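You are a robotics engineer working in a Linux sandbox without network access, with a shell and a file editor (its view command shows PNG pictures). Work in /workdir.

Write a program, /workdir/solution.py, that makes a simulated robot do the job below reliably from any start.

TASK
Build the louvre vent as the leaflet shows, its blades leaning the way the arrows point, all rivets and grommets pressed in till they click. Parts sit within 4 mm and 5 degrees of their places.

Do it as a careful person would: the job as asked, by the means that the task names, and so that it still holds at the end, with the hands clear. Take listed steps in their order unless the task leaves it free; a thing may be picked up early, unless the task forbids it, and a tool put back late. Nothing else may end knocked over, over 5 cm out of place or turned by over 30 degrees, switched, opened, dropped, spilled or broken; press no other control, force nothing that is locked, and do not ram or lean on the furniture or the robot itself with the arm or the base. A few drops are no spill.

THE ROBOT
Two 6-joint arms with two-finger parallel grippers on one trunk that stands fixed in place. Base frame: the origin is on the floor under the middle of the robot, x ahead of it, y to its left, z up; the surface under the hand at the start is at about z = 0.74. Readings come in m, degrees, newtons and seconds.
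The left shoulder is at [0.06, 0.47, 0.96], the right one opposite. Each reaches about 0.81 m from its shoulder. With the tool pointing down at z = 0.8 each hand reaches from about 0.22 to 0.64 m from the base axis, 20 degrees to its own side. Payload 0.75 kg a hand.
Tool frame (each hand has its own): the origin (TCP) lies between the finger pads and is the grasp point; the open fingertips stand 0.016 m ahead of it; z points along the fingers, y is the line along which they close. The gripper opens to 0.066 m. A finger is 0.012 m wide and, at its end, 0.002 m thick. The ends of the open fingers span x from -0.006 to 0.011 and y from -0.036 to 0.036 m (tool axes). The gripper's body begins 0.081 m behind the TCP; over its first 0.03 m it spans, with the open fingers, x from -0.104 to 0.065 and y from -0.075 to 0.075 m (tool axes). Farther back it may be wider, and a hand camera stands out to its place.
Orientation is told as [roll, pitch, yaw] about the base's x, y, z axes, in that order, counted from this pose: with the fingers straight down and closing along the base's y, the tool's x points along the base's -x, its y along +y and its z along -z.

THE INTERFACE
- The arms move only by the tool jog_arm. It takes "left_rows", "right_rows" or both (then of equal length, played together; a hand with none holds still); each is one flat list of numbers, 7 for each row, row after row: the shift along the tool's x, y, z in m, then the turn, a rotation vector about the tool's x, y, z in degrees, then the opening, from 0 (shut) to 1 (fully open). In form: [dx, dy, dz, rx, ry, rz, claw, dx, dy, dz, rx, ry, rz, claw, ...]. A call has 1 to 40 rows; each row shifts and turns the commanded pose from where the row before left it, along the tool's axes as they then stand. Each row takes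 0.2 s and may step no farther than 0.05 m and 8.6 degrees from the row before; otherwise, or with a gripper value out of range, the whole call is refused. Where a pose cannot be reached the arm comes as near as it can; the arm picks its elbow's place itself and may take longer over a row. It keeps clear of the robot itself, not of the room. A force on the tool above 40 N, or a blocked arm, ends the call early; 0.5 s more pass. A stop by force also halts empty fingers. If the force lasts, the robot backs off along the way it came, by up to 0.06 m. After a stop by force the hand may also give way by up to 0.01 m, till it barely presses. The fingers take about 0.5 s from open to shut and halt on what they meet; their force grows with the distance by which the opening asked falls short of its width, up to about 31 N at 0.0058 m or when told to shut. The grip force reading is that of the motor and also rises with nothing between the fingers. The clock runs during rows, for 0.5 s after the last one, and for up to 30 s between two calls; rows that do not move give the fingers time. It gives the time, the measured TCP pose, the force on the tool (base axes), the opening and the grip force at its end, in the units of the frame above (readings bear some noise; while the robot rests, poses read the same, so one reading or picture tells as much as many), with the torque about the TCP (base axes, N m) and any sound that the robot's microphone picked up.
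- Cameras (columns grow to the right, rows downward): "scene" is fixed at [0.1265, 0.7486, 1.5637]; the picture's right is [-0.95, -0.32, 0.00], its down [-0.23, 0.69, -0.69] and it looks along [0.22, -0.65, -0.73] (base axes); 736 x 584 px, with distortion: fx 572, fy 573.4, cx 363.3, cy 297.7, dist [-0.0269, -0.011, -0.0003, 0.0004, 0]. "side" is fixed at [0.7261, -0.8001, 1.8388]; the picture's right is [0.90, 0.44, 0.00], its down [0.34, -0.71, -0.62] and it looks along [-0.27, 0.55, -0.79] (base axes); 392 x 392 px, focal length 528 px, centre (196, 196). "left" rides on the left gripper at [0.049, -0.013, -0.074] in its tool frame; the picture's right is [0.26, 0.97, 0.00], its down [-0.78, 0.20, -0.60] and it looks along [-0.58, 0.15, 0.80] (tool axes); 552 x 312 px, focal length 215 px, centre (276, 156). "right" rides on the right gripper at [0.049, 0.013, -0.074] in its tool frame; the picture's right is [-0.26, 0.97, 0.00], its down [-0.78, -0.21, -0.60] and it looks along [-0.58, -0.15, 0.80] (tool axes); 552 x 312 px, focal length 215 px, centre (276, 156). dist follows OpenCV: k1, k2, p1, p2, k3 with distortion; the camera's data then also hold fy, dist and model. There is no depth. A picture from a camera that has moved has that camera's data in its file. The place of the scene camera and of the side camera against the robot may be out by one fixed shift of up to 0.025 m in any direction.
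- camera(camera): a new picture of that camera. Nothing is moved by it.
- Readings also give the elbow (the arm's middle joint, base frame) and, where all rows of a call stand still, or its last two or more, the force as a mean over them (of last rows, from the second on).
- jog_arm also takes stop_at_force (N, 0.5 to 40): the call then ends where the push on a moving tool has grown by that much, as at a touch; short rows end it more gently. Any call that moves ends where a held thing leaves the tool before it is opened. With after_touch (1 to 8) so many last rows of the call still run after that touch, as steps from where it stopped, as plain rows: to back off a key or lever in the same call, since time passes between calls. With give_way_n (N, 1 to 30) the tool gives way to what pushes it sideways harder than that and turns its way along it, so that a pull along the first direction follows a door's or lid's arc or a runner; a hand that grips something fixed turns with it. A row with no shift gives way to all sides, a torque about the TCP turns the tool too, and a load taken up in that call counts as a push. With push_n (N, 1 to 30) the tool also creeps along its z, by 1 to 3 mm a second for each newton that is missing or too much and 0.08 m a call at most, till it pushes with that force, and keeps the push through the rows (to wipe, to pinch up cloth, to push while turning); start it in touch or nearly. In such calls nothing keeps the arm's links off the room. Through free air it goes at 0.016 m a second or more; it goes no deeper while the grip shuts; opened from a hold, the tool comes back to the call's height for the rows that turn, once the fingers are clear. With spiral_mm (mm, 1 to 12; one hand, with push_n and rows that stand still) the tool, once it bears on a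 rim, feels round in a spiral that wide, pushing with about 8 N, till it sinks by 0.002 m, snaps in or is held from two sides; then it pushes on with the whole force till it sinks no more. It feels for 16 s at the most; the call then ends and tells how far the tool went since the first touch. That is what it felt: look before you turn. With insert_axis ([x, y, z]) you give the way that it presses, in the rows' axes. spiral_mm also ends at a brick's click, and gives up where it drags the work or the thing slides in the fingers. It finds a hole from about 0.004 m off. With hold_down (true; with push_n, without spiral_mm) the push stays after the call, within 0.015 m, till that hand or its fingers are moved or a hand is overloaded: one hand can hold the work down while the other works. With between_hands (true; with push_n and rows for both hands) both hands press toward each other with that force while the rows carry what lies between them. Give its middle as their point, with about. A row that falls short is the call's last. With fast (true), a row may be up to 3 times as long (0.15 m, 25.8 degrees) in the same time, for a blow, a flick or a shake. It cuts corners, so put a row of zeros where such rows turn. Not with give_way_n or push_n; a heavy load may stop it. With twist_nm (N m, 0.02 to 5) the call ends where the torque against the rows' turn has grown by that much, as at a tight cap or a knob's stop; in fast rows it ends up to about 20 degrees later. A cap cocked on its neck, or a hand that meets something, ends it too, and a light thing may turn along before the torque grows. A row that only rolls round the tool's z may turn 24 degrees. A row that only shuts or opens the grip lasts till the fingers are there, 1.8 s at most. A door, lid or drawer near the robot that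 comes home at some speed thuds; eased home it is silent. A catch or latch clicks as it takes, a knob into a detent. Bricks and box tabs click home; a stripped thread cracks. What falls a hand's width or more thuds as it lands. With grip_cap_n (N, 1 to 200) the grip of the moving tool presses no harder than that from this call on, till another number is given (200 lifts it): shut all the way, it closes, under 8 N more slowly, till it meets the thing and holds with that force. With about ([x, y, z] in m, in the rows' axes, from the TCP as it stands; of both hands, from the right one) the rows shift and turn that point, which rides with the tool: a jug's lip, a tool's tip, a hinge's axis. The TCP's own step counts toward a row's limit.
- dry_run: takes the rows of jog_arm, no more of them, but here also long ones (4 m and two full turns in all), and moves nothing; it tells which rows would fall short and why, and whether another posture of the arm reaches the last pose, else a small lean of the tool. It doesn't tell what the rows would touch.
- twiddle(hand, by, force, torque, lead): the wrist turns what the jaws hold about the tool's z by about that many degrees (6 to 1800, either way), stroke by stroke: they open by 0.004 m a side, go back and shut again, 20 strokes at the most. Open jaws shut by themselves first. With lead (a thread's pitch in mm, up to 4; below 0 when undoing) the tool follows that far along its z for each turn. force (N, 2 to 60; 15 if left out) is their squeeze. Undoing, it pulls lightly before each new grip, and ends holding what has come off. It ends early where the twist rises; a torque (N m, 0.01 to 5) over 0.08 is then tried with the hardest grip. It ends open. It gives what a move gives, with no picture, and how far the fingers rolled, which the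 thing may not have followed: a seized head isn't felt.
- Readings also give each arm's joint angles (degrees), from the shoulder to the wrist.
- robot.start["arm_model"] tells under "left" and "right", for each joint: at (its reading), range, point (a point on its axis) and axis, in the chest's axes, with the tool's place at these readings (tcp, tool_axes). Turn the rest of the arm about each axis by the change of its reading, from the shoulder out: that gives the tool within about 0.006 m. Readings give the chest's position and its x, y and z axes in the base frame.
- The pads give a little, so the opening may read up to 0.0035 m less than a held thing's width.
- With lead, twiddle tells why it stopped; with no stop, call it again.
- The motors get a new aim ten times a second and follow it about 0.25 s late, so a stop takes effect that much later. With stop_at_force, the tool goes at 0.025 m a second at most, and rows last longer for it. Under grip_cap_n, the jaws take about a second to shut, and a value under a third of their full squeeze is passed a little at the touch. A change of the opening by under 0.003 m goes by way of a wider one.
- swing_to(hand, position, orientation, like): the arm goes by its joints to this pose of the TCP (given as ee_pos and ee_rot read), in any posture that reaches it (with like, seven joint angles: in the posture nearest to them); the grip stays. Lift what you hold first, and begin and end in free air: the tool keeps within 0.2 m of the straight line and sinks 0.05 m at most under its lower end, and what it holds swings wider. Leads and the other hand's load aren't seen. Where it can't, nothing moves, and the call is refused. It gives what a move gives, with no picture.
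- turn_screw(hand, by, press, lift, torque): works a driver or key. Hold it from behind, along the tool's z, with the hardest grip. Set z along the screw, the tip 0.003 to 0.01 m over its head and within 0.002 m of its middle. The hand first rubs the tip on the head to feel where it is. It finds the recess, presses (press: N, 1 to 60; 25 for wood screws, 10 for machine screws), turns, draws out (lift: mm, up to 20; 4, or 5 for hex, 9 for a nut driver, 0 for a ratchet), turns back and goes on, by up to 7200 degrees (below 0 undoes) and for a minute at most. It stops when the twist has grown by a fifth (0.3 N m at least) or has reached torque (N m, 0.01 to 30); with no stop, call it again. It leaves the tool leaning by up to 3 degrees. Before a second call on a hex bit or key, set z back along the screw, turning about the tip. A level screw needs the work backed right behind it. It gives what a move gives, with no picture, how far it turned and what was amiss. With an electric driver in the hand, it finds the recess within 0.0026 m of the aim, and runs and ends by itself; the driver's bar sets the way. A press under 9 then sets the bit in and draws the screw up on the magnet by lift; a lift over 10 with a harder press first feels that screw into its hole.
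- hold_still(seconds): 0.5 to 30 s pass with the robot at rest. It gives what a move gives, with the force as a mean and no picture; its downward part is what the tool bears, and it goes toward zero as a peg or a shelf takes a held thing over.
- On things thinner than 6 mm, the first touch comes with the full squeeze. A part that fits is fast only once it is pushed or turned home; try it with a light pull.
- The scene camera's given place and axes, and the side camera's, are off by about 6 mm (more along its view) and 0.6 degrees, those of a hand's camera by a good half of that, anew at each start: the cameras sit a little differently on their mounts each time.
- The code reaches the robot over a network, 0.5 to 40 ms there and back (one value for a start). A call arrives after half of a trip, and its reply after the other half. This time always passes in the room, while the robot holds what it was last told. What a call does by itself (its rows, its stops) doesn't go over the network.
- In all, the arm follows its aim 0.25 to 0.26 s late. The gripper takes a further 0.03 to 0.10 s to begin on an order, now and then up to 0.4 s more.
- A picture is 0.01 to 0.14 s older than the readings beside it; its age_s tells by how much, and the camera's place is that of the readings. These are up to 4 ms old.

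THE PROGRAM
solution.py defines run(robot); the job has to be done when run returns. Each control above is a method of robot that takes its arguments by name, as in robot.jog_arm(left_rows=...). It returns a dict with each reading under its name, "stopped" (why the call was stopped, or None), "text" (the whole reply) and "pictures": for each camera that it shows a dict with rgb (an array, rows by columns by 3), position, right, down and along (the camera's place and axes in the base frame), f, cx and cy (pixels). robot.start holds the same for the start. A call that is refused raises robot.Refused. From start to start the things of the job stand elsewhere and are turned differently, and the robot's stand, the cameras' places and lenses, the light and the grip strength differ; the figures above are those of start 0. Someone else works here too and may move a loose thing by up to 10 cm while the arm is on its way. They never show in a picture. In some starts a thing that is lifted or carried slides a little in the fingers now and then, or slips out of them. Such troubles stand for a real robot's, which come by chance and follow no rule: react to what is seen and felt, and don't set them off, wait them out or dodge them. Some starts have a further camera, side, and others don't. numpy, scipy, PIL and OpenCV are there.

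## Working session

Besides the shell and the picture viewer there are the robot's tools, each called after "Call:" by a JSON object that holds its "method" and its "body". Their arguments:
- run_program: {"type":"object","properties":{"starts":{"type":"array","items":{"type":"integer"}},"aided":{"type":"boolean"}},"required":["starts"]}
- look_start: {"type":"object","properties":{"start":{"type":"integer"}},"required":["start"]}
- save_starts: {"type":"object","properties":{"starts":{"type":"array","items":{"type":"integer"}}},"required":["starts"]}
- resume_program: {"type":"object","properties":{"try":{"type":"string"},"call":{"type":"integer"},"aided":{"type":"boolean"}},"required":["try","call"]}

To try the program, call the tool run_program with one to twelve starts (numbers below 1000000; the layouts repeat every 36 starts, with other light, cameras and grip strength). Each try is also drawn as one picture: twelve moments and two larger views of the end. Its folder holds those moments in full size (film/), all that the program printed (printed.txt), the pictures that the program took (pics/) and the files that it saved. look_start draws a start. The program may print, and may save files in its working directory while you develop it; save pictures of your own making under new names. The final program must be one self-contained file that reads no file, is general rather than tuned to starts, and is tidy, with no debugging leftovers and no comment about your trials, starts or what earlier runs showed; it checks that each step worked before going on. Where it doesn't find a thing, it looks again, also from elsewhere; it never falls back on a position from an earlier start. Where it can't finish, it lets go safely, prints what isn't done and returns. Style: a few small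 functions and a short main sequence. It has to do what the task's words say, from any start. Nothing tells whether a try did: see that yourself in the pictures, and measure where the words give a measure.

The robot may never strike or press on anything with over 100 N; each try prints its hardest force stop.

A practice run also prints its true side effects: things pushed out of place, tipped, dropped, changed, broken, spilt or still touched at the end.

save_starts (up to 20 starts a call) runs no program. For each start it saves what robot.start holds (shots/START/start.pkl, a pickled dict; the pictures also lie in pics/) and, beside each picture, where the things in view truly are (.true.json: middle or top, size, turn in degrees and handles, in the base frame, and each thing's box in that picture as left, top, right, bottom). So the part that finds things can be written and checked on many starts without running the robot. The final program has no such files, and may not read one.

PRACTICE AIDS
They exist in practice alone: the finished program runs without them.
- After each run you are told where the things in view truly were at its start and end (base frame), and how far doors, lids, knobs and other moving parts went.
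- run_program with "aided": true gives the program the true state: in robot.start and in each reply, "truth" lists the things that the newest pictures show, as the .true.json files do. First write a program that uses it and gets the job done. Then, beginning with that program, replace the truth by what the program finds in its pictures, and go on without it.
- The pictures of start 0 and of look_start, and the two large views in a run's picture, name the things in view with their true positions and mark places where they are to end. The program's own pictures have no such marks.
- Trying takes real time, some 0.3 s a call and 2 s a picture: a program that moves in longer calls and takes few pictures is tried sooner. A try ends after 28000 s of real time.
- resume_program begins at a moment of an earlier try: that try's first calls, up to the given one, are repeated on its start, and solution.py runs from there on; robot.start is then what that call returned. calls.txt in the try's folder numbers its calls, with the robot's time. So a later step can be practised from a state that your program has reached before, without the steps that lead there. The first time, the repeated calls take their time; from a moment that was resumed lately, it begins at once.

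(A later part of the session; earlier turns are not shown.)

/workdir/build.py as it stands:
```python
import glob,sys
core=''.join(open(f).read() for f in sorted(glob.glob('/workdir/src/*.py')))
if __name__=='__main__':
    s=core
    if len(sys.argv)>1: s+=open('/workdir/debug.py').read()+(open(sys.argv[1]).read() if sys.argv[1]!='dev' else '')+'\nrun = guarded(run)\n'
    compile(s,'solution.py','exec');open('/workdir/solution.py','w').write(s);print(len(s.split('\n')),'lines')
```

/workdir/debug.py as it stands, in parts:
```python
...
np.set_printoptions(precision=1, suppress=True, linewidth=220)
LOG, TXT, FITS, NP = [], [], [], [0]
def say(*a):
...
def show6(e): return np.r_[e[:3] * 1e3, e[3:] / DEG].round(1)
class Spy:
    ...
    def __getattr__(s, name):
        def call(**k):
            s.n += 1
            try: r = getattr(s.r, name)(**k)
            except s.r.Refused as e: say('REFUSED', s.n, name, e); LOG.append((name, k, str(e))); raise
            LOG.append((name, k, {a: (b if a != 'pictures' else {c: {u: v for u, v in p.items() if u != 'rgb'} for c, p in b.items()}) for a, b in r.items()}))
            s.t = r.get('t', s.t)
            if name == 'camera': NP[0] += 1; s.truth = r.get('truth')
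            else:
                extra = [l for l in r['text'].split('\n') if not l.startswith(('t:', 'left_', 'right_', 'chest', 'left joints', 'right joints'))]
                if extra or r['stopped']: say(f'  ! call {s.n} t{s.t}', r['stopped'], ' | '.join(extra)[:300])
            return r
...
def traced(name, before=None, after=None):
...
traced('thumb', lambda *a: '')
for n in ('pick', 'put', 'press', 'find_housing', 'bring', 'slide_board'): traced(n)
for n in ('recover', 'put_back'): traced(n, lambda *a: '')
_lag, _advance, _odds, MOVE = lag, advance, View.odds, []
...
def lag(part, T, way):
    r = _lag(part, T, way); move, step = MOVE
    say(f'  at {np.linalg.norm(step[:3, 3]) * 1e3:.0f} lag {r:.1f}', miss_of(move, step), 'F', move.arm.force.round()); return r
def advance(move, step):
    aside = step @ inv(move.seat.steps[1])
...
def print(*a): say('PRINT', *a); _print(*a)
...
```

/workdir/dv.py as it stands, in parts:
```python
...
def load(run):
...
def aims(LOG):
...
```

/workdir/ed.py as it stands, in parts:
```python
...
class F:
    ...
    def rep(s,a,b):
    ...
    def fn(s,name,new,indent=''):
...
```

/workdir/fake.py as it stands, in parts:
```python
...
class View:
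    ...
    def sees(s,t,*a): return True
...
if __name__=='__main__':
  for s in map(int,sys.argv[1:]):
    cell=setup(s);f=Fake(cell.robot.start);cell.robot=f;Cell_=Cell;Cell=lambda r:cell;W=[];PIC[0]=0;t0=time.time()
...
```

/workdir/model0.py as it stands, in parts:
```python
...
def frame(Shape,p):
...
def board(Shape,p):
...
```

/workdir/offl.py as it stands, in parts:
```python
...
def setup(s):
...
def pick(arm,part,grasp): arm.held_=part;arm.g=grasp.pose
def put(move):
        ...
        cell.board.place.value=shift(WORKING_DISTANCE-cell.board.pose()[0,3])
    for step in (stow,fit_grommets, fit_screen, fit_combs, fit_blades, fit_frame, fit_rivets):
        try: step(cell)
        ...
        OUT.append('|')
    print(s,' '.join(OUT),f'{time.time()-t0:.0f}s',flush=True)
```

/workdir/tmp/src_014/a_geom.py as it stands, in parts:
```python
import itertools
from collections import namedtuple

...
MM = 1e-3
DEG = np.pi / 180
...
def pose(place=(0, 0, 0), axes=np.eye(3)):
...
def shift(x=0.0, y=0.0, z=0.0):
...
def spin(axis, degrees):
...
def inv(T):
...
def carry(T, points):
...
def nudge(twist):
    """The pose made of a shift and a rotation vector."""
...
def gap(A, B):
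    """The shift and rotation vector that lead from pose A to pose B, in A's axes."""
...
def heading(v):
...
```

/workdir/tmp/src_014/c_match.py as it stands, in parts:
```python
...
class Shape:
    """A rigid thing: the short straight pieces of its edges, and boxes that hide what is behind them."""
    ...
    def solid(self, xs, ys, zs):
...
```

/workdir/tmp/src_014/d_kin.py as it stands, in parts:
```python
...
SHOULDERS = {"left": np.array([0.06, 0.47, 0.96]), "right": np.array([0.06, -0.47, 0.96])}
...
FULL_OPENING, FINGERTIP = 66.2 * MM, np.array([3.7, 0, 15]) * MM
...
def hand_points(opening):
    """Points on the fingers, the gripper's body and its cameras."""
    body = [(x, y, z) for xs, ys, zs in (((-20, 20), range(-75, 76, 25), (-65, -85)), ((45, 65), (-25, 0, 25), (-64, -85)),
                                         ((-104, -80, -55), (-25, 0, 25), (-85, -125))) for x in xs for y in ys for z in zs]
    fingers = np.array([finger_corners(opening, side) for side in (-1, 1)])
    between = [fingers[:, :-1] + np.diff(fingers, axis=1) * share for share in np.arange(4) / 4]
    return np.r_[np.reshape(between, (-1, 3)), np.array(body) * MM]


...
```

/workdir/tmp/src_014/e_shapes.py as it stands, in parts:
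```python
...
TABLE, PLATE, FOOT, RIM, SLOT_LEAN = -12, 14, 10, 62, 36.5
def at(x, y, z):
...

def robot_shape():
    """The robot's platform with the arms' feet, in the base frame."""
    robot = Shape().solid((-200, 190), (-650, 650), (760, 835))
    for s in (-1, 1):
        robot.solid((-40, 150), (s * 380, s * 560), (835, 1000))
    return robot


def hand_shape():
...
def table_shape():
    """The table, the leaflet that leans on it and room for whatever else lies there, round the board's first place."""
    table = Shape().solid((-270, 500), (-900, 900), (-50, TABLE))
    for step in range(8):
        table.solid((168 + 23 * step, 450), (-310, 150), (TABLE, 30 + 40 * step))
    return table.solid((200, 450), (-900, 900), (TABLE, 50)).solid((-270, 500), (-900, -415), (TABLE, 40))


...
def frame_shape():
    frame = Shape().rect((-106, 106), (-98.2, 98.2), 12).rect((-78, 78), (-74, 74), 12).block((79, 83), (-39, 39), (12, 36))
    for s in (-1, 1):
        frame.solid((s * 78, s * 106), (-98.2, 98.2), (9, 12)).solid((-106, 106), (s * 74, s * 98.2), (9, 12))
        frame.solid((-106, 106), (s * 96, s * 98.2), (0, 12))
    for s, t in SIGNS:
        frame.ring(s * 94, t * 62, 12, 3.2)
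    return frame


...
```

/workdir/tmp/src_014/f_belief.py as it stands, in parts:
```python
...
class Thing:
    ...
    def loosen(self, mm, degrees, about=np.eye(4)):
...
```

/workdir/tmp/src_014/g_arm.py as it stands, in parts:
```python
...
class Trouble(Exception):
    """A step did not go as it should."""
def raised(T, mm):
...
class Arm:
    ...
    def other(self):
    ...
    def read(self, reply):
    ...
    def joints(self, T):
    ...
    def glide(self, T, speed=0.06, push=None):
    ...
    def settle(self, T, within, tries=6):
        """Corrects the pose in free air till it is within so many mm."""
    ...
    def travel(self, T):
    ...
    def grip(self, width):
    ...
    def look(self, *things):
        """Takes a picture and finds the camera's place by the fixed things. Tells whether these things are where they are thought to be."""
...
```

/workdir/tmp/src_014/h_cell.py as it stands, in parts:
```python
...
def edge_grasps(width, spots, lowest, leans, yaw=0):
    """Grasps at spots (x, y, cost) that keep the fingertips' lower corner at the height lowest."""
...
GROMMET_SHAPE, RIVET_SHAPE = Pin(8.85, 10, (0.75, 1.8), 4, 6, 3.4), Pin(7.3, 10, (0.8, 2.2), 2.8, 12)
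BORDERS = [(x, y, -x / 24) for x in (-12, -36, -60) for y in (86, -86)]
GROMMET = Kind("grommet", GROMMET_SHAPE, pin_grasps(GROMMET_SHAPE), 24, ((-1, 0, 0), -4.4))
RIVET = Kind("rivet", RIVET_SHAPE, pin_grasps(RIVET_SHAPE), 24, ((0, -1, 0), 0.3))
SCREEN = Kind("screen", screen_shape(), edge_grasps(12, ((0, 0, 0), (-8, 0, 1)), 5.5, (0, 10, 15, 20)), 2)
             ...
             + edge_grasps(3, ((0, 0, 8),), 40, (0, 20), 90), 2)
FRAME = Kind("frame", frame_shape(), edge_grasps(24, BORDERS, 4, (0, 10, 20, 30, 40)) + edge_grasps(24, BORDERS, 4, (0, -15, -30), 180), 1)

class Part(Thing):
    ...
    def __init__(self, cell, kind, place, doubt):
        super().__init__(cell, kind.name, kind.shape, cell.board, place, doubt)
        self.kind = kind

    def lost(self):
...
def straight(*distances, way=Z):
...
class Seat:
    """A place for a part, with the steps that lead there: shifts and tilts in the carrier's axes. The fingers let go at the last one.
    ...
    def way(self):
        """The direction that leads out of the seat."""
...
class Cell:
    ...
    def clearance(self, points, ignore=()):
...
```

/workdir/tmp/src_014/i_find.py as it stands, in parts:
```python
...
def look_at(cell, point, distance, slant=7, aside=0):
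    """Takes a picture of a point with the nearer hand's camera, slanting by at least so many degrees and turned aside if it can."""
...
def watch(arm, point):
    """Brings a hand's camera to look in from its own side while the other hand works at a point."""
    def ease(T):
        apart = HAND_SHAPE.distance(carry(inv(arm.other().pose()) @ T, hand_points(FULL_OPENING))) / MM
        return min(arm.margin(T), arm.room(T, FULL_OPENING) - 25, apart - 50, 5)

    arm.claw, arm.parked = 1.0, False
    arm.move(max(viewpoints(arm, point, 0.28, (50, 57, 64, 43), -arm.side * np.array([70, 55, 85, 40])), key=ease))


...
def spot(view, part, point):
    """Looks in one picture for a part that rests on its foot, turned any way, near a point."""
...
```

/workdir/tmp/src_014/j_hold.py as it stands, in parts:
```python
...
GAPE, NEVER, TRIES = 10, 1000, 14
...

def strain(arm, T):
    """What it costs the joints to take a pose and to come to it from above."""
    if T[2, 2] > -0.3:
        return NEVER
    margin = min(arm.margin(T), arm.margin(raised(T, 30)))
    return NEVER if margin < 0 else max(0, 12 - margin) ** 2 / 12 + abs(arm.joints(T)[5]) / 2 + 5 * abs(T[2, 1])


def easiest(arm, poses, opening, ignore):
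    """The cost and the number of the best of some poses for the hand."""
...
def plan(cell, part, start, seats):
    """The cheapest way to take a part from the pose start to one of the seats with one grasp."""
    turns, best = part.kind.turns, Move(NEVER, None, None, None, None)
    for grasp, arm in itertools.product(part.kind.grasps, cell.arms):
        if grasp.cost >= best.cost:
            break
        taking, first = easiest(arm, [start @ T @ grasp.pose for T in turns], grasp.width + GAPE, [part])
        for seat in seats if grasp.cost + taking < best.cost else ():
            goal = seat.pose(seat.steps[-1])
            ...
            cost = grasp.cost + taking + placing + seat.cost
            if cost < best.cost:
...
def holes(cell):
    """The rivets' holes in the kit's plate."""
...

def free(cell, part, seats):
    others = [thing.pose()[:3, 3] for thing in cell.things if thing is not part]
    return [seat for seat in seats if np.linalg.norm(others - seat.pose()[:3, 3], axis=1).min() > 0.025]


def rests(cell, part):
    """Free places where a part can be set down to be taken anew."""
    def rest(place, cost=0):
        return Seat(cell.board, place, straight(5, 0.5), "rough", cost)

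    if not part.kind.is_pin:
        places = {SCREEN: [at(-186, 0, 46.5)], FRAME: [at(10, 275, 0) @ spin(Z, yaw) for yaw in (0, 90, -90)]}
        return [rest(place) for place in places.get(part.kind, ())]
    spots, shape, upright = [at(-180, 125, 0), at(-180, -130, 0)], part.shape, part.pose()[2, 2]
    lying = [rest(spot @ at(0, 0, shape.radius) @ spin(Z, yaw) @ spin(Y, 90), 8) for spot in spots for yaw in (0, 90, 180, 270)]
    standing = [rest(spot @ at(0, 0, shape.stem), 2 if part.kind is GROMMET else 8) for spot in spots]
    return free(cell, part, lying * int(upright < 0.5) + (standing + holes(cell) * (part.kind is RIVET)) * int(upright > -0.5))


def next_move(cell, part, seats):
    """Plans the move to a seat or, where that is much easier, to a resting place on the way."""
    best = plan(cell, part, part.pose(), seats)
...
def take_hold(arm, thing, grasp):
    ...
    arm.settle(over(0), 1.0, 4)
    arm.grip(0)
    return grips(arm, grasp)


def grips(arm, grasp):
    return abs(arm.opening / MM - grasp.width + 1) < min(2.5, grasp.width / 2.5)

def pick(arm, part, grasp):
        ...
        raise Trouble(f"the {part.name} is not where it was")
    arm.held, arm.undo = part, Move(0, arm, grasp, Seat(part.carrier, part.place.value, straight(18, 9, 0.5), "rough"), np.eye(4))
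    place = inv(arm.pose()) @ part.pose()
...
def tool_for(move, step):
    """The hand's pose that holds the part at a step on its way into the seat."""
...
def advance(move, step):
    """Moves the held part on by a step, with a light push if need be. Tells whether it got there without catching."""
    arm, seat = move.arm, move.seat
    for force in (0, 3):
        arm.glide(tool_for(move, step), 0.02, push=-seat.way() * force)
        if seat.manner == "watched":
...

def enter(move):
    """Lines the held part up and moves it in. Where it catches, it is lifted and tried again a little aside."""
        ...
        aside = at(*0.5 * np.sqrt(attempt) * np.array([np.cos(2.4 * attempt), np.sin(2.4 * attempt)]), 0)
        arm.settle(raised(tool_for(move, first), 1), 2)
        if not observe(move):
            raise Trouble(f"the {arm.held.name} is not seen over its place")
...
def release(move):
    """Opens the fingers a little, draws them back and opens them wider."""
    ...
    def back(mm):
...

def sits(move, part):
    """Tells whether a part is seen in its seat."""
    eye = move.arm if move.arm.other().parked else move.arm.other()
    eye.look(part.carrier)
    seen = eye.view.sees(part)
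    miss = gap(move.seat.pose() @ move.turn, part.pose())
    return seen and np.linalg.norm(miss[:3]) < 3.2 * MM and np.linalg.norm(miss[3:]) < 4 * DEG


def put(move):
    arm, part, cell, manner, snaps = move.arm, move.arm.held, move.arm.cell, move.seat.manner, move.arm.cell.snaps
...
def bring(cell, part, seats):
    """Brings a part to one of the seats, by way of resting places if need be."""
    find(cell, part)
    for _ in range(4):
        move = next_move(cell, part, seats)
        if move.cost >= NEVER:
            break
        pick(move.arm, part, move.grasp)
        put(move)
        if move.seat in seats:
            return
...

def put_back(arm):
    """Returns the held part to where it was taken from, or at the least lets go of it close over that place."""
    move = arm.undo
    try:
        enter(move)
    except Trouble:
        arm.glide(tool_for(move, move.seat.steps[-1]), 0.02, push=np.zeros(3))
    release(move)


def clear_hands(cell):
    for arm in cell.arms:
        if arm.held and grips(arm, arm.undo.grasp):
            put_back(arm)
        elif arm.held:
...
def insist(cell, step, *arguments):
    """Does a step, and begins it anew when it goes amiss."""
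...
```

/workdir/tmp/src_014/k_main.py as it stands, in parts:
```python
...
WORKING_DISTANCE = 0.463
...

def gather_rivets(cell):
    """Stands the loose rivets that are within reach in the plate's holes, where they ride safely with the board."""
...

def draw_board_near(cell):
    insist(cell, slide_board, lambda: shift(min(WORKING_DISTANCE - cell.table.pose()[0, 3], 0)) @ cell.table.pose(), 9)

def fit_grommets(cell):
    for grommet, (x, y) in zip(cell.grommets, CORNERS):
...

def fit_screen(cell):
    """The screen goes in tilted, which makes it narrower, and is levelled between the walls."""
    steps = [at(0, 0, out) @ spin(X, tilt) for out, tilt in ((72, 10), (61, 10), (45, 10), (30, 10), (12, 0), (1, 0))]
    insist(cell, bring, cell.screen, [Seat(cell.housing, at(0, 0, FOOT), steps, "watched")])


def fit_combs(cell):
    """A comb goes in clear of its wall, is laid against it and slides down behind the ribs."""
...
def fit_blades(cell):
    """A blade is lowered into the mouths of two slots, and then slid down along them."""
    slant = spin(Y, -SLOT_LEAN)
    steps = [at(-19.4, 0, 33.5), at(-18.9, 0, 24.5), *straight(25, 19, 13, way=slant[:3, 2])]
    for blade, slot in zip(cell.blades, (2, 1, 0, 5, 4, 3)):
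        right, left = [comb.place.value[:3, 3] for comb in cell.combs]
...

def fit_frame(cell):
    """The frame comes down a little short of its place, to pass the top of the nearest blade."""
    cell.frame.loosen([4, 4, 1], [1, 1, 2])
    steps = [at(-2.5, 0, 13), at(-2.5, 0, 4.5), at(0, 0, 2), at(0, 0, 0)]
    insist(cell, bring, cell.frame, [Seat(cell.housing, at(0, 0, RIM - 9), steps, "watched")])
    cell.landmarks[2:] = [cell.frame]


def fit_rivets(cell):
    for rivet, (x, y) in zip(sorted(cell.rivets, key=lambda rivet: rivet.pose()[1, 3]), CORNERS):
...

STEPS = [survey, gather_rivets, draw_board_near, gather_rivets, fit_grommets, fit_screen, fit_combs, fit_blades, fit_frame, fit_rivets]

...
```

```bash
cd /workdir; export OMP_NUM_THREADS=1 OPENBLAS_NUM_THREADS=1; sed -n '/^next_move -> .call 109/,/call 150/p' runs/014_start26/log.txt | sed 's/  */ /g' | grep -v " all q" | cut -c1-120 | uniq | head -36; python3 summ.py 014 rivet | cut -c1-230; python3 summ.py 014 grommet | cut -c1-200
```

```text
next_move -> [call 109 t263] rivet left cost 12.4 lean 25>70 from [-179.3 125.1 7.8] to [-150. 354.9 14. ] final True
 pic 37 l rivet q0.63 [-0. -0.2 0.6 -0.1 -0. 0. ]
 pic 38 l rivet q0.65 [-0. -0. 0.2 -0.1 0. 0. ]
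take_hold -> [call 119 t288] True rivet opening 13.6 err [ 0.3 -0.9 -0.6 0.2 -0.1 -0. ] q [34.6 58.9 52.9 24.3 76.4 29.7
 pic 39 l board q0.56 [ 0.1 0.1 0. -0. 0. 0. ]
 pic 39 l rivet q0.58/0.59 [-1. -0.7 0.4 -1.2 0.9 0. ]
 pic 40 l board q0.56 [ 0. 0.1 -0. 0. -0. 0. ]
 pic 40 l rivet q0.59/0.56 [-0.4 -0.8 -0.2 -0.1 0.1 -0. ]
 lined [call 127 t305] [-0.6 -0.1 0.5 -0.2 0.2 -0.1] aside [0. 0.] waist -18
 at 7 lag 4.6 [ 2.4 -0.5 4.6 -0.5 -0.2 0. ] F [-2. 1. 9.]
 at 7 lag 4.5 [ 2.2 -0.7 4.4 -0.9 -0.2 0.5] F [ 5. 2. 11.]
 pic 41 l board q0.58 [-0. 0.2 -0.2 0. -0. 0. ]
 pic 41 l rivet q0.57/0.56 [-0.2 -0.4 -0.2 -0.2 0. 0. ]
 lined [call 134 t313] [-1.2 0.2 -0.2 -0. 0.1 0. ] aside [-0.4 0.3] waist -18
 at 7 lag 4.5 [ 1.5 -0.6 4.5 -0.5 -0.1 0.1] F [-7. 1. 10.]
 at 7 lag 4.5 [ 1.7 -0.7 4.4 -0.6 -0.2 0.2] F [-5. 0. 13.]
 pic 42 l board q0.57 [ 0.1 0.2 -0.1 0. 0. 0. ]
 pic 42 l rivet q0.59/0.58 [-0.2 -0.4 0.1 -0. 0. -0. ]
 lined [call 139 t318] [ 0.2 -1. -0.8 0.1 0. 0.2] aside [ 0.1 -0.7] waist -18
 at 7 lag 4.4 [ 1.7 -0.2 4.4 -0.3 -0.1 0. ] F [-7. 0. 9.]
 at 7 lag 4.4 [ 1.8 -0.2 4.3 -0.7 -0.4 0.3] F [-1. -0. 11.]
 pic 43 l board q0.58 [ 0.1 0. 0. -0. 0. 0. ]
 pic 43 l rivet q0.58/0.59 [-0.1 -0.3 0. 0.1 -0. -0. ]
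 lined [call 143 t322] [ 1.1 0.2 -0.3 0.4 0. -0.2] aside [0.5 0.7] waist -17
 at 7 lag 4.4 [ 1.4 -0.4 4.3 -0.5 -0.1 0.2] F [-7. 0. 10.]
 at 7 lag 4.3 [ 1.5 -0.4 4.2 -0.6 -0.3 0.3] F [-3. 0. 12.]
 pic 44 l board q0.59 [ 0.1 0.1 -0.2 0. -0. 0. ]
 pic 44 l rivet q0.59/0.58 [-0.1 -0.2 -0.1 -0.1 -0.1 0. ]
 lined [call 152 t333] [-1.6 -0.2 -0.3 -0.1 -0. 0. ] aside [-1. -0.2] waist -18
 at 7 lag 4.5 [ 1.6 -0.1 4.4 -0.1 -0.4 0.2] F [-6. -0. 10.]
 at 7 lag 4.5 [ 1.8 -0.2 4.4 -0.2 -0.4 0.2] F [1. 2. 8.]
 pic 45 l board q0.57 [-0. 0.1 -0.1 0. -0. 0. ]
 pic 45 l rivet q0.59/0.58 [-0.1 -0.1 0.1 -0.2 -0. 0. ]
 lined [call 158 t340] [ 1.3 -0.5 0.2 -0.1 -0.1 0.2] aside [ 0.9 -0.6] waist -17
 at 7 lag 4.5 [ 1.8 0.3 4.4 -0. -0.5 0.2] F [-7. -1. 10.]
 at 7 lag 4.4 [ 1.9 0.3 4.3 -0.4 -0.4 0.1] F [-5. 1. 12.]
0 |l(13.5)* -1,-0 |l(13.4)** -1,0 |l(13.5)* -0,0 |l(13.4)* 0,0 |l(13.4)*s -1,-0 |l(13.4)*s 1,0 |l(13.2)*s 0,-0 |l(13.6)*s 1,0
2 |l(13.5)* -0,0 |l(13.6)* -0,-0 |l(13.3)* -0,0 |l(13.7)* 0,0
3 |l(13.4)* 1,0 |l(13.6)* 0,0 |l(13.6)* -0,0 |l(13.2)* 1,-1 |l! |l! |l! |l! |l!
6 |l(13.9)* 0,0 |l(13.7)* -0,0 |l(13.5)* -0,0 |l
8 |l(13.1)* -0,-0 |l(13.5)* 0,0 |l(13.4)* 1,0 |l(13.2)* -0,0
13 |l(13.5)* -0,0 |l(21.5)* F0,0 |l(24.6)! |l(13.3)* -0,1 |l(13.0)* -1,0 |l(13.7)* -1,-0 |r(13.4)*s -1,-0 |r(13.5)*s -0,0 |l(13.9)*s -0,-1 |l(13.5)*s -0,-0
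22 |l(13.4)* -1,-0 |l(13.3)* 0,0 |l(13.1)* -1,0 |l(13.3)* -1,0 |l(13.4)*s 0,-1 |l(13.6)*s -0,-0 |l(13.7)*s -0,-1 |l(13.5)*s -0,-0
26 |l(13.4)* -0,0 |l(13.7)* -0,0 |l(13.0)* 0,1 |l(13.6)**************!* |l(13.4)* -0,-0 |l(13.8)* 0,-0 |r(13.7)*Ts -0,-0 |l(13.3)*s -0,-0 |l(13.3)*s 1,-0 |l(13.5)*s -0,-0
34 |l(13.7)* -0,-0 |l(13.4)* -0,-0 |l(13.8)* 0,0!!!!!
47 |l(13.5)* -0,-1 |l(13.3)* 0,0 |l(13.7)* -0,-1 |l! |l! |l! |l! |l!
61 |l(13.2)* -0,0 |l(13.2)* -0,0 |l(13.4)* 0,0 |l(13.2)* -0,0
66 |l(24.3)! |l(13.7)* -0,-0 |l(13.3)* -0,-0 |l(13.2)* -1,0 |l(13.2)* -1,-0 |r(13.5)*s 1,-0 |l(13.7)*s 0,0 |l(13.8)*s -1,-0 |l(13.4)*s 1,0
0 |l(16.6)* -0,-0 |r(16.4)*s 0,0 |l(16.6)* 0,-0 |r(16.3)*s 0,0 |l(16.6)*s 0,0 |l(16.5)**s -0,0
2 |l(16.4)* -0,-1 |r(16.1)*s -0,0 |l(16.3)* 0,-1 |r(16.8)*s 0,0 |l(16.5)*Ts 0,0 |l(16.5)*Ts -0,0
3 
6 |r(16.2)*s -0,-0 |l(16.6)* -1,-0 |r(16.7)*s -0,0 |l(16.7)*s 0,0 |l(17.5)*Ts 0,0
8 |r(16.4)*sPTs -0,0 |r(16.2)***s 0,0 |l(16.4)*sPTs -0,-0 |l(16.4)*Ts 0,0
13 |r(16.3)*s -0,-0 |l(16.7)* -2,-1 |r(16.5)***s 0,0 |l(16.7)***Ts 0,0 |l(16.6)*s -0,0
22 |l(16.3)* 0,-1 |r(16.4)*s 0,0 |l(16.6)* 1,-1 |r(16.2)*s 0,0 |l(16.6)*s 0,0 |l(16.4)*s -0,0
26 |r(16.2)*s -0,-0 |l(16.5)* -0,-0 |r(16.7)**s 0,0 |l(16.6)*s 0,-0 |l(16.0)*sPTs -0,0
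34 |r(16.5)*sPTs 0,1 |r(16.8)*s 0,0 |l(16.8)*sPTs 0,-0 |l(16.8)*s -0,0
47 
61 |r(16.9)*sPTs 0,-0 |l(16.5)* -0,-0 |r(16.6)*s 0,0 |l(16.5)*s 0,0 |l(16.7)*s 0,0
66 |r(16.4)*s -0,-0 |l(16.6)* -1,-0 |r(16.1)*s -0,0 |l(16.5)*s -0,0 |l(16.4)*s -0,0
```

```bash
cd /workdir; export OMP_NUM_THREADS=1 OPENBLAS_NUM_THREADS=1; python3 - <<'E'
import pickle,numpy as np
s,L,F=pickle.load(open('runs/014_start13/log.pkl','rb'));last=None;p=0
for n,(nm,k,r) in enumerate(L[:700],1):
    if nm=='camera':
        p+=1;x=[tuple(t['centre'][:2]) for t in r['truth'] if 'comb' in t['name']];y=[(t['centre'],t['tilt']) for t in r['truth'] if 'screen' in t['name']]
        if n>440 and x and (last is None or np.abs(np.subtract(x[0],last)).max()>.002): print(n,p,x,y);last=x[0]
E
grep -e "call 6[3-6][0-9]" runs/014_start13/log.txt | cut -c1-140 | head; python3 cl.py 014_start13 644 651 | sed 's/  */ /g' | cut -c1-150
```

```text
441 116 [(0.308, -0.032), (0.253, -0.032)] [([0.462, -0.033, 0.815], 12)]
454 119 [(0.308, -0.099), (0.253, -0.099)] [([0.504, -0.315, 0.791], 19)]
  lined [call 636 t1069] [11.6  1.9 26.2  0.8 -2.9  0.1] aside [ 1.8 -0.4] waist 18
next_move -> [call 651 t1109] screen right cost 0.8 lean 10>10 from [  45.  -284.4    0.1] to [ 0.  0. 10.] final True
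take_hold -> [call 654 t1123] False screen opening 22.0 err [ -4.7   0.8 -57.6  -0.4   0.1   0.6] q [ 11.3  24.6 102.1  -1.5  44.2  14. ]
TROUBLE [call 654 t1123] pick the screen is not where it was
recover [call 654 t1123] 
seek [call 658 t1132] screen
seek -> [call 660 t1138] [[62.0, -210.0, 11.0, 1.0, -179]]
next_move -> [call 660 t1138] screen right cost 1.3 lean 13>10 from [  61.8 -210.3   11.5] to [ 0.  0. 10.] final True
take_hold -> [call 666 t1154] True screen opening 11.1 err [-0.3  0.3  0.3 -0.1  0.1  0.2] q [16.6 34.9 94.7  6.9 39.7 12.7]
644 r 3 1084 [ 534. -312. 854.] z [-0.52 0.02 -0.85] wrist [ 639. -317. 1024.] op 42.1 F [ 6. 2. -1.] [ 15 66 0 24 10 120 17] el [ 348 -390 1024] 
645 r 6 1086 [ 538. -308. 864.] z [-0.51 0.04 -0.86] wrist [ 640. -316. 1036.] op 42.1 F [-4. -1. -1.] [ 15 68 0 19 12 122 19] el [ 349 -389 1019] 
646 r 40 1096 [ 337. -418. 983.] z [ 0.16 0.02 -0.99] wrist [ 305. -421. 1180.] op 42.1 F [ 2. -0. 0.] [ 11 -18 0 124 -1 65 2] el [ 22 -476 1262] 
647 r 2 1097 [ 337. -418. 983.] z [ 0.16 0.02 -0.99] wrist [ 305. -421. 1180.] op 42.1 F [2. 0. 0.] [ 11 -18 0 124 -1 65 2] el [ 22 -476 1262] 
648 l 31 1104 [395. 30. 948.] z [ 0.05 -0.04 -1. ] wrist [ 385. 38. 1147.] op 66.1 F [ 0. 0. -2.] [53 41 0 50 -1 86 2] el [ 204 278 1152] 
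650 l 21 1109 [ 418. 107. 1019.] z [ 0.27 -0.2 -0.94] wrist [ 364. 147. 1207.] op 66.1 F [ 1. -0. -1.] [47 17 0 77 -4 66 27] el [ 154 364 1231] 
```

```bash
cd /workdir; export OMP_NUM_THREADS=1 OPENBLAS_NUM_THREADS=1; cat > t20.py <<'E'
exec(open('dv.py').read())
d,start,LOG,FITS,pics=load('014_start13');prev=None
for n,name,k,r,A in aims(LOG):
    if 440<=n<=455 and name=='camera': print(n,k['camera'],[(t['name'][:7],t['centre'],t['yaw'],t['tilt']) for t in r['truth'] if 'screen' in t['name'] or 'frame' in t['name'] or 'comb' in t['name']][:3])
    if 451<n<=453 and name=='jog_arm':
        h='left' if 'left_rows' in k else 'right';T=prev[h];P=[]
        for row in np.reshape(k[h+'_rows'],(-1,7)): T=T@nudge(np.r_[row[:3],row[3:6]*DEG]);P.append((T[:3,3]*1e3).round().astype(int).tolist())
        print(n,h,P[::3],r[h+'_wrist_force'])
    prev=A
E
python3 t20.py
```

```text
440 left [('insect ', [0.462, -0.033, 0.815], -89.0, 12), ('slotted', [0.308, -0.032, 0.775], 0.0, 0), ('slotted', [0.253, -0.032, 0.775], 0.0, 0)]
441 right [('insect ', [0.462, -0.033, 0.815], -89.0, 12), ('slotted', [0.308, -0.032, 0.775], 0.0, 0), ('slotted', [0.253, -0.032, 0.775], 0.0, 0)]
450 left [('insect ', [0.444, -0.038, 0.843], -89.0, 34), ('slotted', [0.308, -0.032, 0.775], 0.0, 0), ('slotted', [0.253, -0.032, 0.775], 0.0, 0)]
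451 right [('insect ', [0.444, -0.038, 0.843], -89.0, 34), ('slotted', [0.308, -0.032, 0.775], 0.0, 0), ('slotted', [0.253, -0.032, 0.775], 0.0, 0)]
452 left [[400, 93, 1000], [406, 155, 997], [402, 247, 999], [380, 332, 996], [343, 406, 988], [332, 424, 982], [332, 424, 982]] [1.7, 0.0, 0.6]
453 right [[432, -55, 856], [437, -73, 889], [480, -139, 900], [510, -225, 910], [516, -305, 916], [512, -317, 862], [512, -316, 810], [516, -316, 821]] [1.1, -0.4, 1.1]
454 right [('insect ', [0.504, -0.315, 0.791], -90.0, 19), ('slotted', [0.308, -0.099, 0.775], 0.0, 0), ('slotted', [0.253, -0.099, 0.775], 0.0, 0)]
```

```bash
cd /workdir; export OMP_NUM_THREADS=1 OPENBLAS_NUM_THREADS=1; cat > t20.py <<'E'
from ed import F
with F('d') as f:
    f.rep('''    """Points on the fingers, the gripper's body and its cameras."""''','''    """Points on the fingers, the gripper's body, its cameras and the wrist."""''')
    f.rep('''((-104, -80, -55), (-25, 0, 25), (-85, -125))) for x''','''((-104, -80, -55), (-25, 0, 25), (-85, -125)), ((-50, 50), (-45, 45), (-170, -235)))
            for x''')
with F('e') as f:
    f.fn('robot_shape','''
def robot_shape():
    """The robot's platform with the arms' feet and the space between them, in the base frame."""
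    robot = Shape().solid((-200, 190), (-650, 650), (760, 840)).solid((-200, 110), (-560, 560), (840, 960))
    for s in (-1, 1):
        robot.solid((-40, 150), (s * 380, s * 560), (840, 1000))
    return robot
''')
    f.rep('''    for step in range(8):
        table.solid((168 + 23 * step, 450), (-310, 150), (TABLE, 30 + 40 * step))
''','''    heights = (TABLE, -4, 8, 26, 60, 100, 150, 200, 250, 310)
    for low, high in zip(heights, heights[1:]):
        table.solid((177 + 0.58 * low, 450), (-310, 150), (TABLE, high))
''')
    f.rep('''        frame.solid((-106, 106), (s * 96, s * 98.2), (0, 12))''','''        frame.solid((-106, 106), (s * 96, s * 98.2), (0, 12)).solid((s * 104, s * 106), (-98.2, 98.2), (0, 12))''')
with F('h') as f:
    f.rep('BORDERS = [(x, y, -x / 24) for x in (-12, -36, -60) for y in (86, -86)]','BORDERS = [(x, y, -x / 12) for x in (-15, -39) for y in (86, -86)]')
    f.rep('edge_grasps(24, BORDERS, 4, (0, 10, 20, 30, 40)) + edge_grasps(24, BORDERS, 4, (0, -15, -30), 180)','edge_grasps(24, BORDERS, 5, (0, 10, 20, 30, 40)) + edge_grasps(24, BORDERS, 5, (0, -15, -30), 180)')
    f.rep('        self.kind = kind\n','        self.kind, self.tried = kind, Counter()\n')
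with F('a') as f:
    f.rep('import namedtuple','import Counter, namedtuple')
with F('i') as f:
    f.rep('(50, 57, 64, 43), -arm.side * np.array([70, 55, 85, 40])','(43, 50, 36, 57), -arm.side * np.array([95, 85, 105, 70, 55, 40])')
with F('j') as f:
    f.fn('strain','''
def strain(arm, T):
    """What it costs the joints to take a pose and to come to it from above."""
    if T[2, 2] > -0.3:
        return NEVER
    margin = min(arm.margin(T), arm.margin(raised(T, 30)))
    awkward = abs(arm.joints(T)[5]) / 2 + 5 * abs(T[2, 1]) + 60 * max(0, T[2, 2] + 0.6)
    return NEVER if margin < 0 else max(0, 12 - margin) ** 2 / 12 + awkward
''')
    f.rep('''    """The cheapest way to take a part from the pose start to one of the seats with one grasp."""''','''    """The cheapest way to take a part from the pose start to one of the seats with one grasp. Grasps that failed cost more."""''')
    f.rep('''        for seat in seats if grasp''','''        taking += 4 * part.tried[arm, grasp.cost]
        for seat in seats if grasp''')
    f.fn('free','''
def free(cell, part, seats):
    return [seat for seat in seats if cell.clearance(raised(seat.pose(), 16)[None, :3, 3], [part]) > 14 * MM]
''')
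    f.fn('rests','''
def rests(cell, part):
    """Free places where a part can be set down to be taken anew."""
    def rest(place, cost=0):
        return Seat(cell.board, place, straight(5, 0.5), "rough", cost)

    if not part.kind.is_pin:
        places = {SCREEN: [at(-186, 0, 46.5)], FRAME: [at(10, 275, 0) @ spin(Z, yaw) for yaw in (0, 90, -90)]}
        return [rest(place) for place in places.get(part.kind, ())]
    shape, upright = part.shape, part.pose()[2, 2]
    spots = [at(x, y, 0) for x, y in ((-180, 125), (-180, -130), (-70, 180), (10, 290), (20, -285))]
    spots = [spot @ spin(Z, heading((cell.board.pose() @ spot)[:3, 3] - SHOULDERS["left" if spot[1, 3] > 0 else "right"])) for spot in spots]
    lying = [rest(spot @ at(0, 0, shape.radius) @ spin(Z, yaw) @ spin(Y, 90), 8) for spot in spots for yaw in (180, 0, 90, -90)]
    standing = [rest(spot @ at(0, 0, shape.stem), 2 if part.kind is GROMMET else 8) for spot in spots[:2]]
    return free(cell, part, lying * int(upright < 0.5) + (standing + holes(cell) * (part.kind is RIVET)) * int(upright > -0.5))
''')
    f.rep('min(2.5, grasp.width / 2.5)','min(2.5, grasp.width / 2.1)')
    f.rep('''    arm, seat = move.arm, move.seat
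    for force in (0, 3):
        arm.glide(tool_for(move, step), 0.02''','''    arm, seat, T = move.arm, move.seat, tool_for(move, step)
    for force in (0, 3):
        arm.glide(T, 0.02''')
    f.rep('''def enter(move):''','''def cramped(move):
    """Tells whether the part has slid so far between the fingers that the hand no longer fits at the seat."""
    arm, part = move.arm, move.arm.held
    slid = gap(move.grasp.pose, inv(part.place.value)) / np.repeat([4 * MM, 5 * DEG], 3)
    return np.abs(slid).max() > 1 and easiest(arm, [tool_for(move, move.seat.steps[-1])], move.grasp.width + 4, [part])[0] >= NEVER


def enter(move):''')
    f.rep('''        arm.settle(raised(tool_for(move, first), 1), 2)
''','''        if cramped(move):
            raise Trouble(f"the {arm.held.name} has slid between the fingers")
        arm.settle(raised(tool_for(move, first), 1), 2)
''')
    f.rep('''    arm.grip(0)
    arm.settle(back(top + 5''','''    arm.grip(0)
    arm.travel(back(top + 25))
    arm.settle(back(top + 5''')
    f.fn('sits','''
def sits(move, part):
    """Tells whether a part is seen in its seat, from where a hand is or else from above."""
    def seated(view):
        return view.sees(part) and lag(part, move.seat.pose() @ move.turn, move.seat.way()) < 4

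    eye = move.arm if move.arm.other().parked else move.arm.other()
    eye.look(part.carrier)
    return seated(eye.view) or seated(look_at(eye.cell, part.pose()[:3, 3], 0.2))
''')
    f.rep('''    for _ in range(4):
        move = next_move''','''    for _ in range(5):
        move = next_move''')
    f.rep('''        pick(move.arm, part, move.grasp)
        put(move)
''','''        part.tried[move.arm, move.grasp.cost] += 1
        pick(move.arm, part, move.grasp)
        put(move)
        part.tried.clear()
''')
    f.fn('put_back','''
def put_back(arm):
    """Sets the held part down where it was taken from. If it hangs askew, the ground levels it."""
    move, part = arm.undo, arm.held
    slid = carry(inv(part.place.value), FINGERTIP) - carry(move.grasp.pose, FINGERTIP)
    part.place.value = inv(pose(slid) @ move.grasp.pose)
    arm.glide(raised(arm.pose(), 50))
    arm.travel(raised(tool_for(move, np.eye(4)), 60))
    for height in (45, 20):
        arm.look()
        arm.settle(raised(tool_for(move, np.eye(4)), height), 1.2)
    arm.glide(tool_for(move, move.seat.steps[-1]), 0.02, push=np.zeros(3))
    release(move)
''')
    f.rep('straight(18, 9, 0.5), "rough"','straight(5, 0.5), "rough"')
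with F('k') as f:
    f.fn('gather_rivets','''
def gather_rivets(cell, effort):
    """Stands the loose rivets that take less than this effort in the plate's holes, where they ride safely with the board."""
    insist(cell, seek, *cell.rivets)
    for rivet in cell.rivets:
        seats = free(cell, rivet, holes(cell))
        stowed = any(np.linalg.norm((seat.pose() - rivet.pose())[:3, 3]) < 3 * MM for seat in seats)
        if not stowed and not rivet.lost() and next_move(cell, rivet, seats).cost < effort:
            insist(cell, bring, rivet, seats)
''')
    f.fn('draw_board_near','''
def bring_kit_near(cell):
    """The housing's far side is out of reach, so the board is drawn towards the robot."""
    gather_rivets(cell, 60)
    insist(cell, slide_board, lambda: shift(min(WORKING_DISTANCE - cell.table.pose()[0, 3], 0)) @ cell.table.pose(), 9)
    gather_rivets(cell, NEVER)
''')
    f.rep('gather_rivets, draw_board_near, gather_rivets,','bring_kit_near,')
    f.rep('''def fit_grommets''','''def tilted(*steps):
    """Steps from shifts along x, y and z in mm and tilts about x and y in degrees."""
    return [at(x, y, z) @ spin(X, roll) @ spin(Y, pitch) for x, y, z, roll, pitch in steps]


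def fit_grommets''')
    f.fn('fit_screen','''
def fit_screen(cell):
    """The screen goes in by a corner. Its near edge is laid against a wall and then against the ribs, and the far edge follows."""
    steps = tilted((3, 2.5, 71, 3, -8), (3, 2.5, 62.5, 3, -8), (3, -2, 62.5, 3, -8), (3, -2, 56, 0, -8), (3, 0, 48, 0, -8),
                   (-2.5, 0, 48, 0, -8), (-2.5, 0, 36, 0, -8), (-2, 0, 24, 0, -8), (0, 0, 10, 0, 0), (0, 0, 1, 0, 0))
    insist(cell, bring, cell.screen, [Seat(cell.housing, at(0, 0, FOOT), steps, "watched")])
''')
    f.rep('''    """A blade is lowered into the mouths of two slots, and then slid down along them."""''','''    """One end of a blade is lowered into a slot's mouth and laid against the wall. The other end follows, and it slides down."""''')
    f.rep('''    steps = [at(-19.4, 0, 33.5), at(-18.9, 0, 24.5), *straight(25, 19, 13, way=slant[:3, 2])]
''','''    steps = tilted((-19.4, 2.5, 37.5, 2.5, 0), (-18.9, 2.5, 28.4, 2.5, 0), (-18.9, -1.5, 28.4, 2.5, 0), (-18.9, -1.5, 24.5, 0, 0))
    steps += straight(25, 19, 13, way=slant[:3, 2])
''')
    f.fn('fit_frame','''
def fit_frame(cell):
    """The frame's skirt is hooked over one corner of the housing and drawn against both walls there, and then the frame is levelled."""
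    cell.frame.loosen([4, 4, 1], [1, 1, 2])
    steps = tilted((-2.5, -2.5, 23, 2.5, -3), (-2.5, -2.5, 13.8, 2.5, -3), (-2.5, 2, 13.8, 2.5, -3), (-2.5, 2, 8.5, 0, -3),
                   (2, 0.7, 8.5, 0, -3), (1.8, 0.3, 5, 0, 0), (0, 0, 4.5, 0, 0), (0, 0, 3, 0, 0))
    insist(cell, bring, cell.frame, [Seat(cell.housing, at(0, 0, RIM - 9), steps, "watched")])
    cell.landmarks[2:] = [cell.frame]
''')
with F('/workdir/debug.py') as f:
    f.rep('''    r = _lag(part, T, way); move, step = MOVE
''','''    r = _lag(part, T, way); move, step = MOVE
    if move.arm.held is None: say(f'  sitlag {r:.1f}'); return r
''')
    f.rep("for n in ('pick',","traced('cramped', None, lambda r, move: f'{r} {show6(gap(move.grasp.pose, inv(move.arm.held.place.value)))}')\nfor n in ('pick',")
    f.rep('''            s.n += 1
''','''            s.n += 1
            if s.t > CAP: raise SystemError('time cap')
''')
    f.rep("LOG, TXT, FITS, NP = [], [], [], [0]","LOG, TXT, FITS, NP, CAP = [], [], [], [0], 2100")
E
python3 t20.py; python3 build.py; sed -i 's/^for s in map(int,sys.argv\[1:\]):/for s in map(int,sys.argv[1:]):/' offl.py; (python3 fake.py 0 8 > tmp/f1.txt 2>&1 &  python3 fake.py 3 26 > tmp/f2.txt 2>&1; wait); cat tmp/f1.txt tmp/f2.txt
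```

```text
1556 lines
0 sim 854 calls 371 pics 262 nearest hands 22@289 cpu 64 l28/44/-96 l28/58/-88 r28/58/88 l28/44/-96 l28/44/-96 l28/44/-96 l28/44/-96 l28/44/-96 l28/44/-96 r28/44/86
8 sim 811 calls 350 pics 252 nearest hands 34@266 cpu 55 l28/51/-87 l28/58/-88 l28/58/-88 l28/58/-98 l28/44/-96 l28/44/-96 l34/50/-87 l34/50/-87 l28/51/-87 r28/44/86
3 sim 915 calls 394 pics 272 nearest hands 22@186 cpu 145 r28/58/88 l28/51/-97 r28/58/88 l28/44/-96 l28/44/-96 l28/44/-96 l28/44/-86 l28/44/-86 l28/44/-96 r28/44/86
26 sim 883 calls 373 pics 262 nearest hands 26@289 cpu 124 l28/51/-87 l28/58/-88 r28/58/88 l28/44/-96 l28/44/-96 l28/44/-96 l28/51/-87 l28/44/-96 l28/44/-96 r28/44/86
```

```bash
cd /workdir; export OMP_NUM_THREADS=1 OPENBLAS_NUM_THREADS=1; cat > t21.py <<'E'
# planner study: a lying / upside-down rivet at random places
src=open('offl.py').read();exec(src[:src.index('OUT=[]')])
OUT=[]
def pick(arm,part,grasp): arm.held_=part;arm.g=grasp.pose
def put(move):
    arm,seat,tn=move.arm,move.seat,move.turn
    part=arm.held_;T0=part.pose()@arm.g;part.carrier=seat.carrier;part.place.value=seat.place@tn;T1=seat.pose()@tn@arm.g
    ln=lambda T:np.arccos(-T[2,2])/DEG
    OUT.append(f'{arm.hand[0].upper()}{ln(T0):.0f}>{ln(T1):.0f}({move.cost:.0f},w{move.grasp.width:.0f})@{seat.place[0,3]*1e3:.0f},{seat.place[1,3]*1e3:.0f}')
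rng=np.random.default_rng(int(sys.argv[1]))
for k in range(int(sys.argv[2])):
    s=int(rng.integers(36));cell=setup(s);OUT.clear();t0=time.time();H=rng.permutation(4)
    for rv,h in zip(cell.rivets[1:],H): rv.place.value=holes(cell)[h].place
    rv=cell.rivets[0];up=rng.random()<.3
    while True:
        x,y=rng.uniform(-255,110),rng.uniform(0,520);z=0 if -245<x<124 and y<399 else TABLE
        if cell.clearance(carry(cell.board.pose(),[np.array([x,y,z+20])*MM]),[rv])>.0195 and cell.clearance(carry(cell.board.pose(),[np.array([x,y,z+12])*MM]),[rv])>.0115: break
    yaw=rng.uniform(0,360);rv.place.value=at(x,y,z+10)@spin(X,180) if up else at(x,y,z+7.3)@spin(Z,yaw)@spin(Y,90)
    rv.carrier=cell.board if z==0 else cell.table
    try:
        if next_move(cell,rv,free(cell,rv,holes(cell))).cost>=60: OUT.append('slide');cell.board.place.value=shift(WORKING_DISTANCE-cell.board.pose()[0,3])
        bring(cell,rv,free(cell,rv,holes(cell)))
    except Trouble as e: OUT.append('!!')
    print(s,f'{x:.0f},{y:.0f}','U' if up else f'{yaw:.0f}','h',H[3],*OUT,f'{time.time()-t0:.0f}s',flush=True)
E
(python3 t21.py 1 20 > tmp/p1.txt 2>&1 &) ; (python3 t21.py 2 20 > tmp/p2.txt 2>&1 &); python3 build.py dev
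```

```text
1660 lines
```

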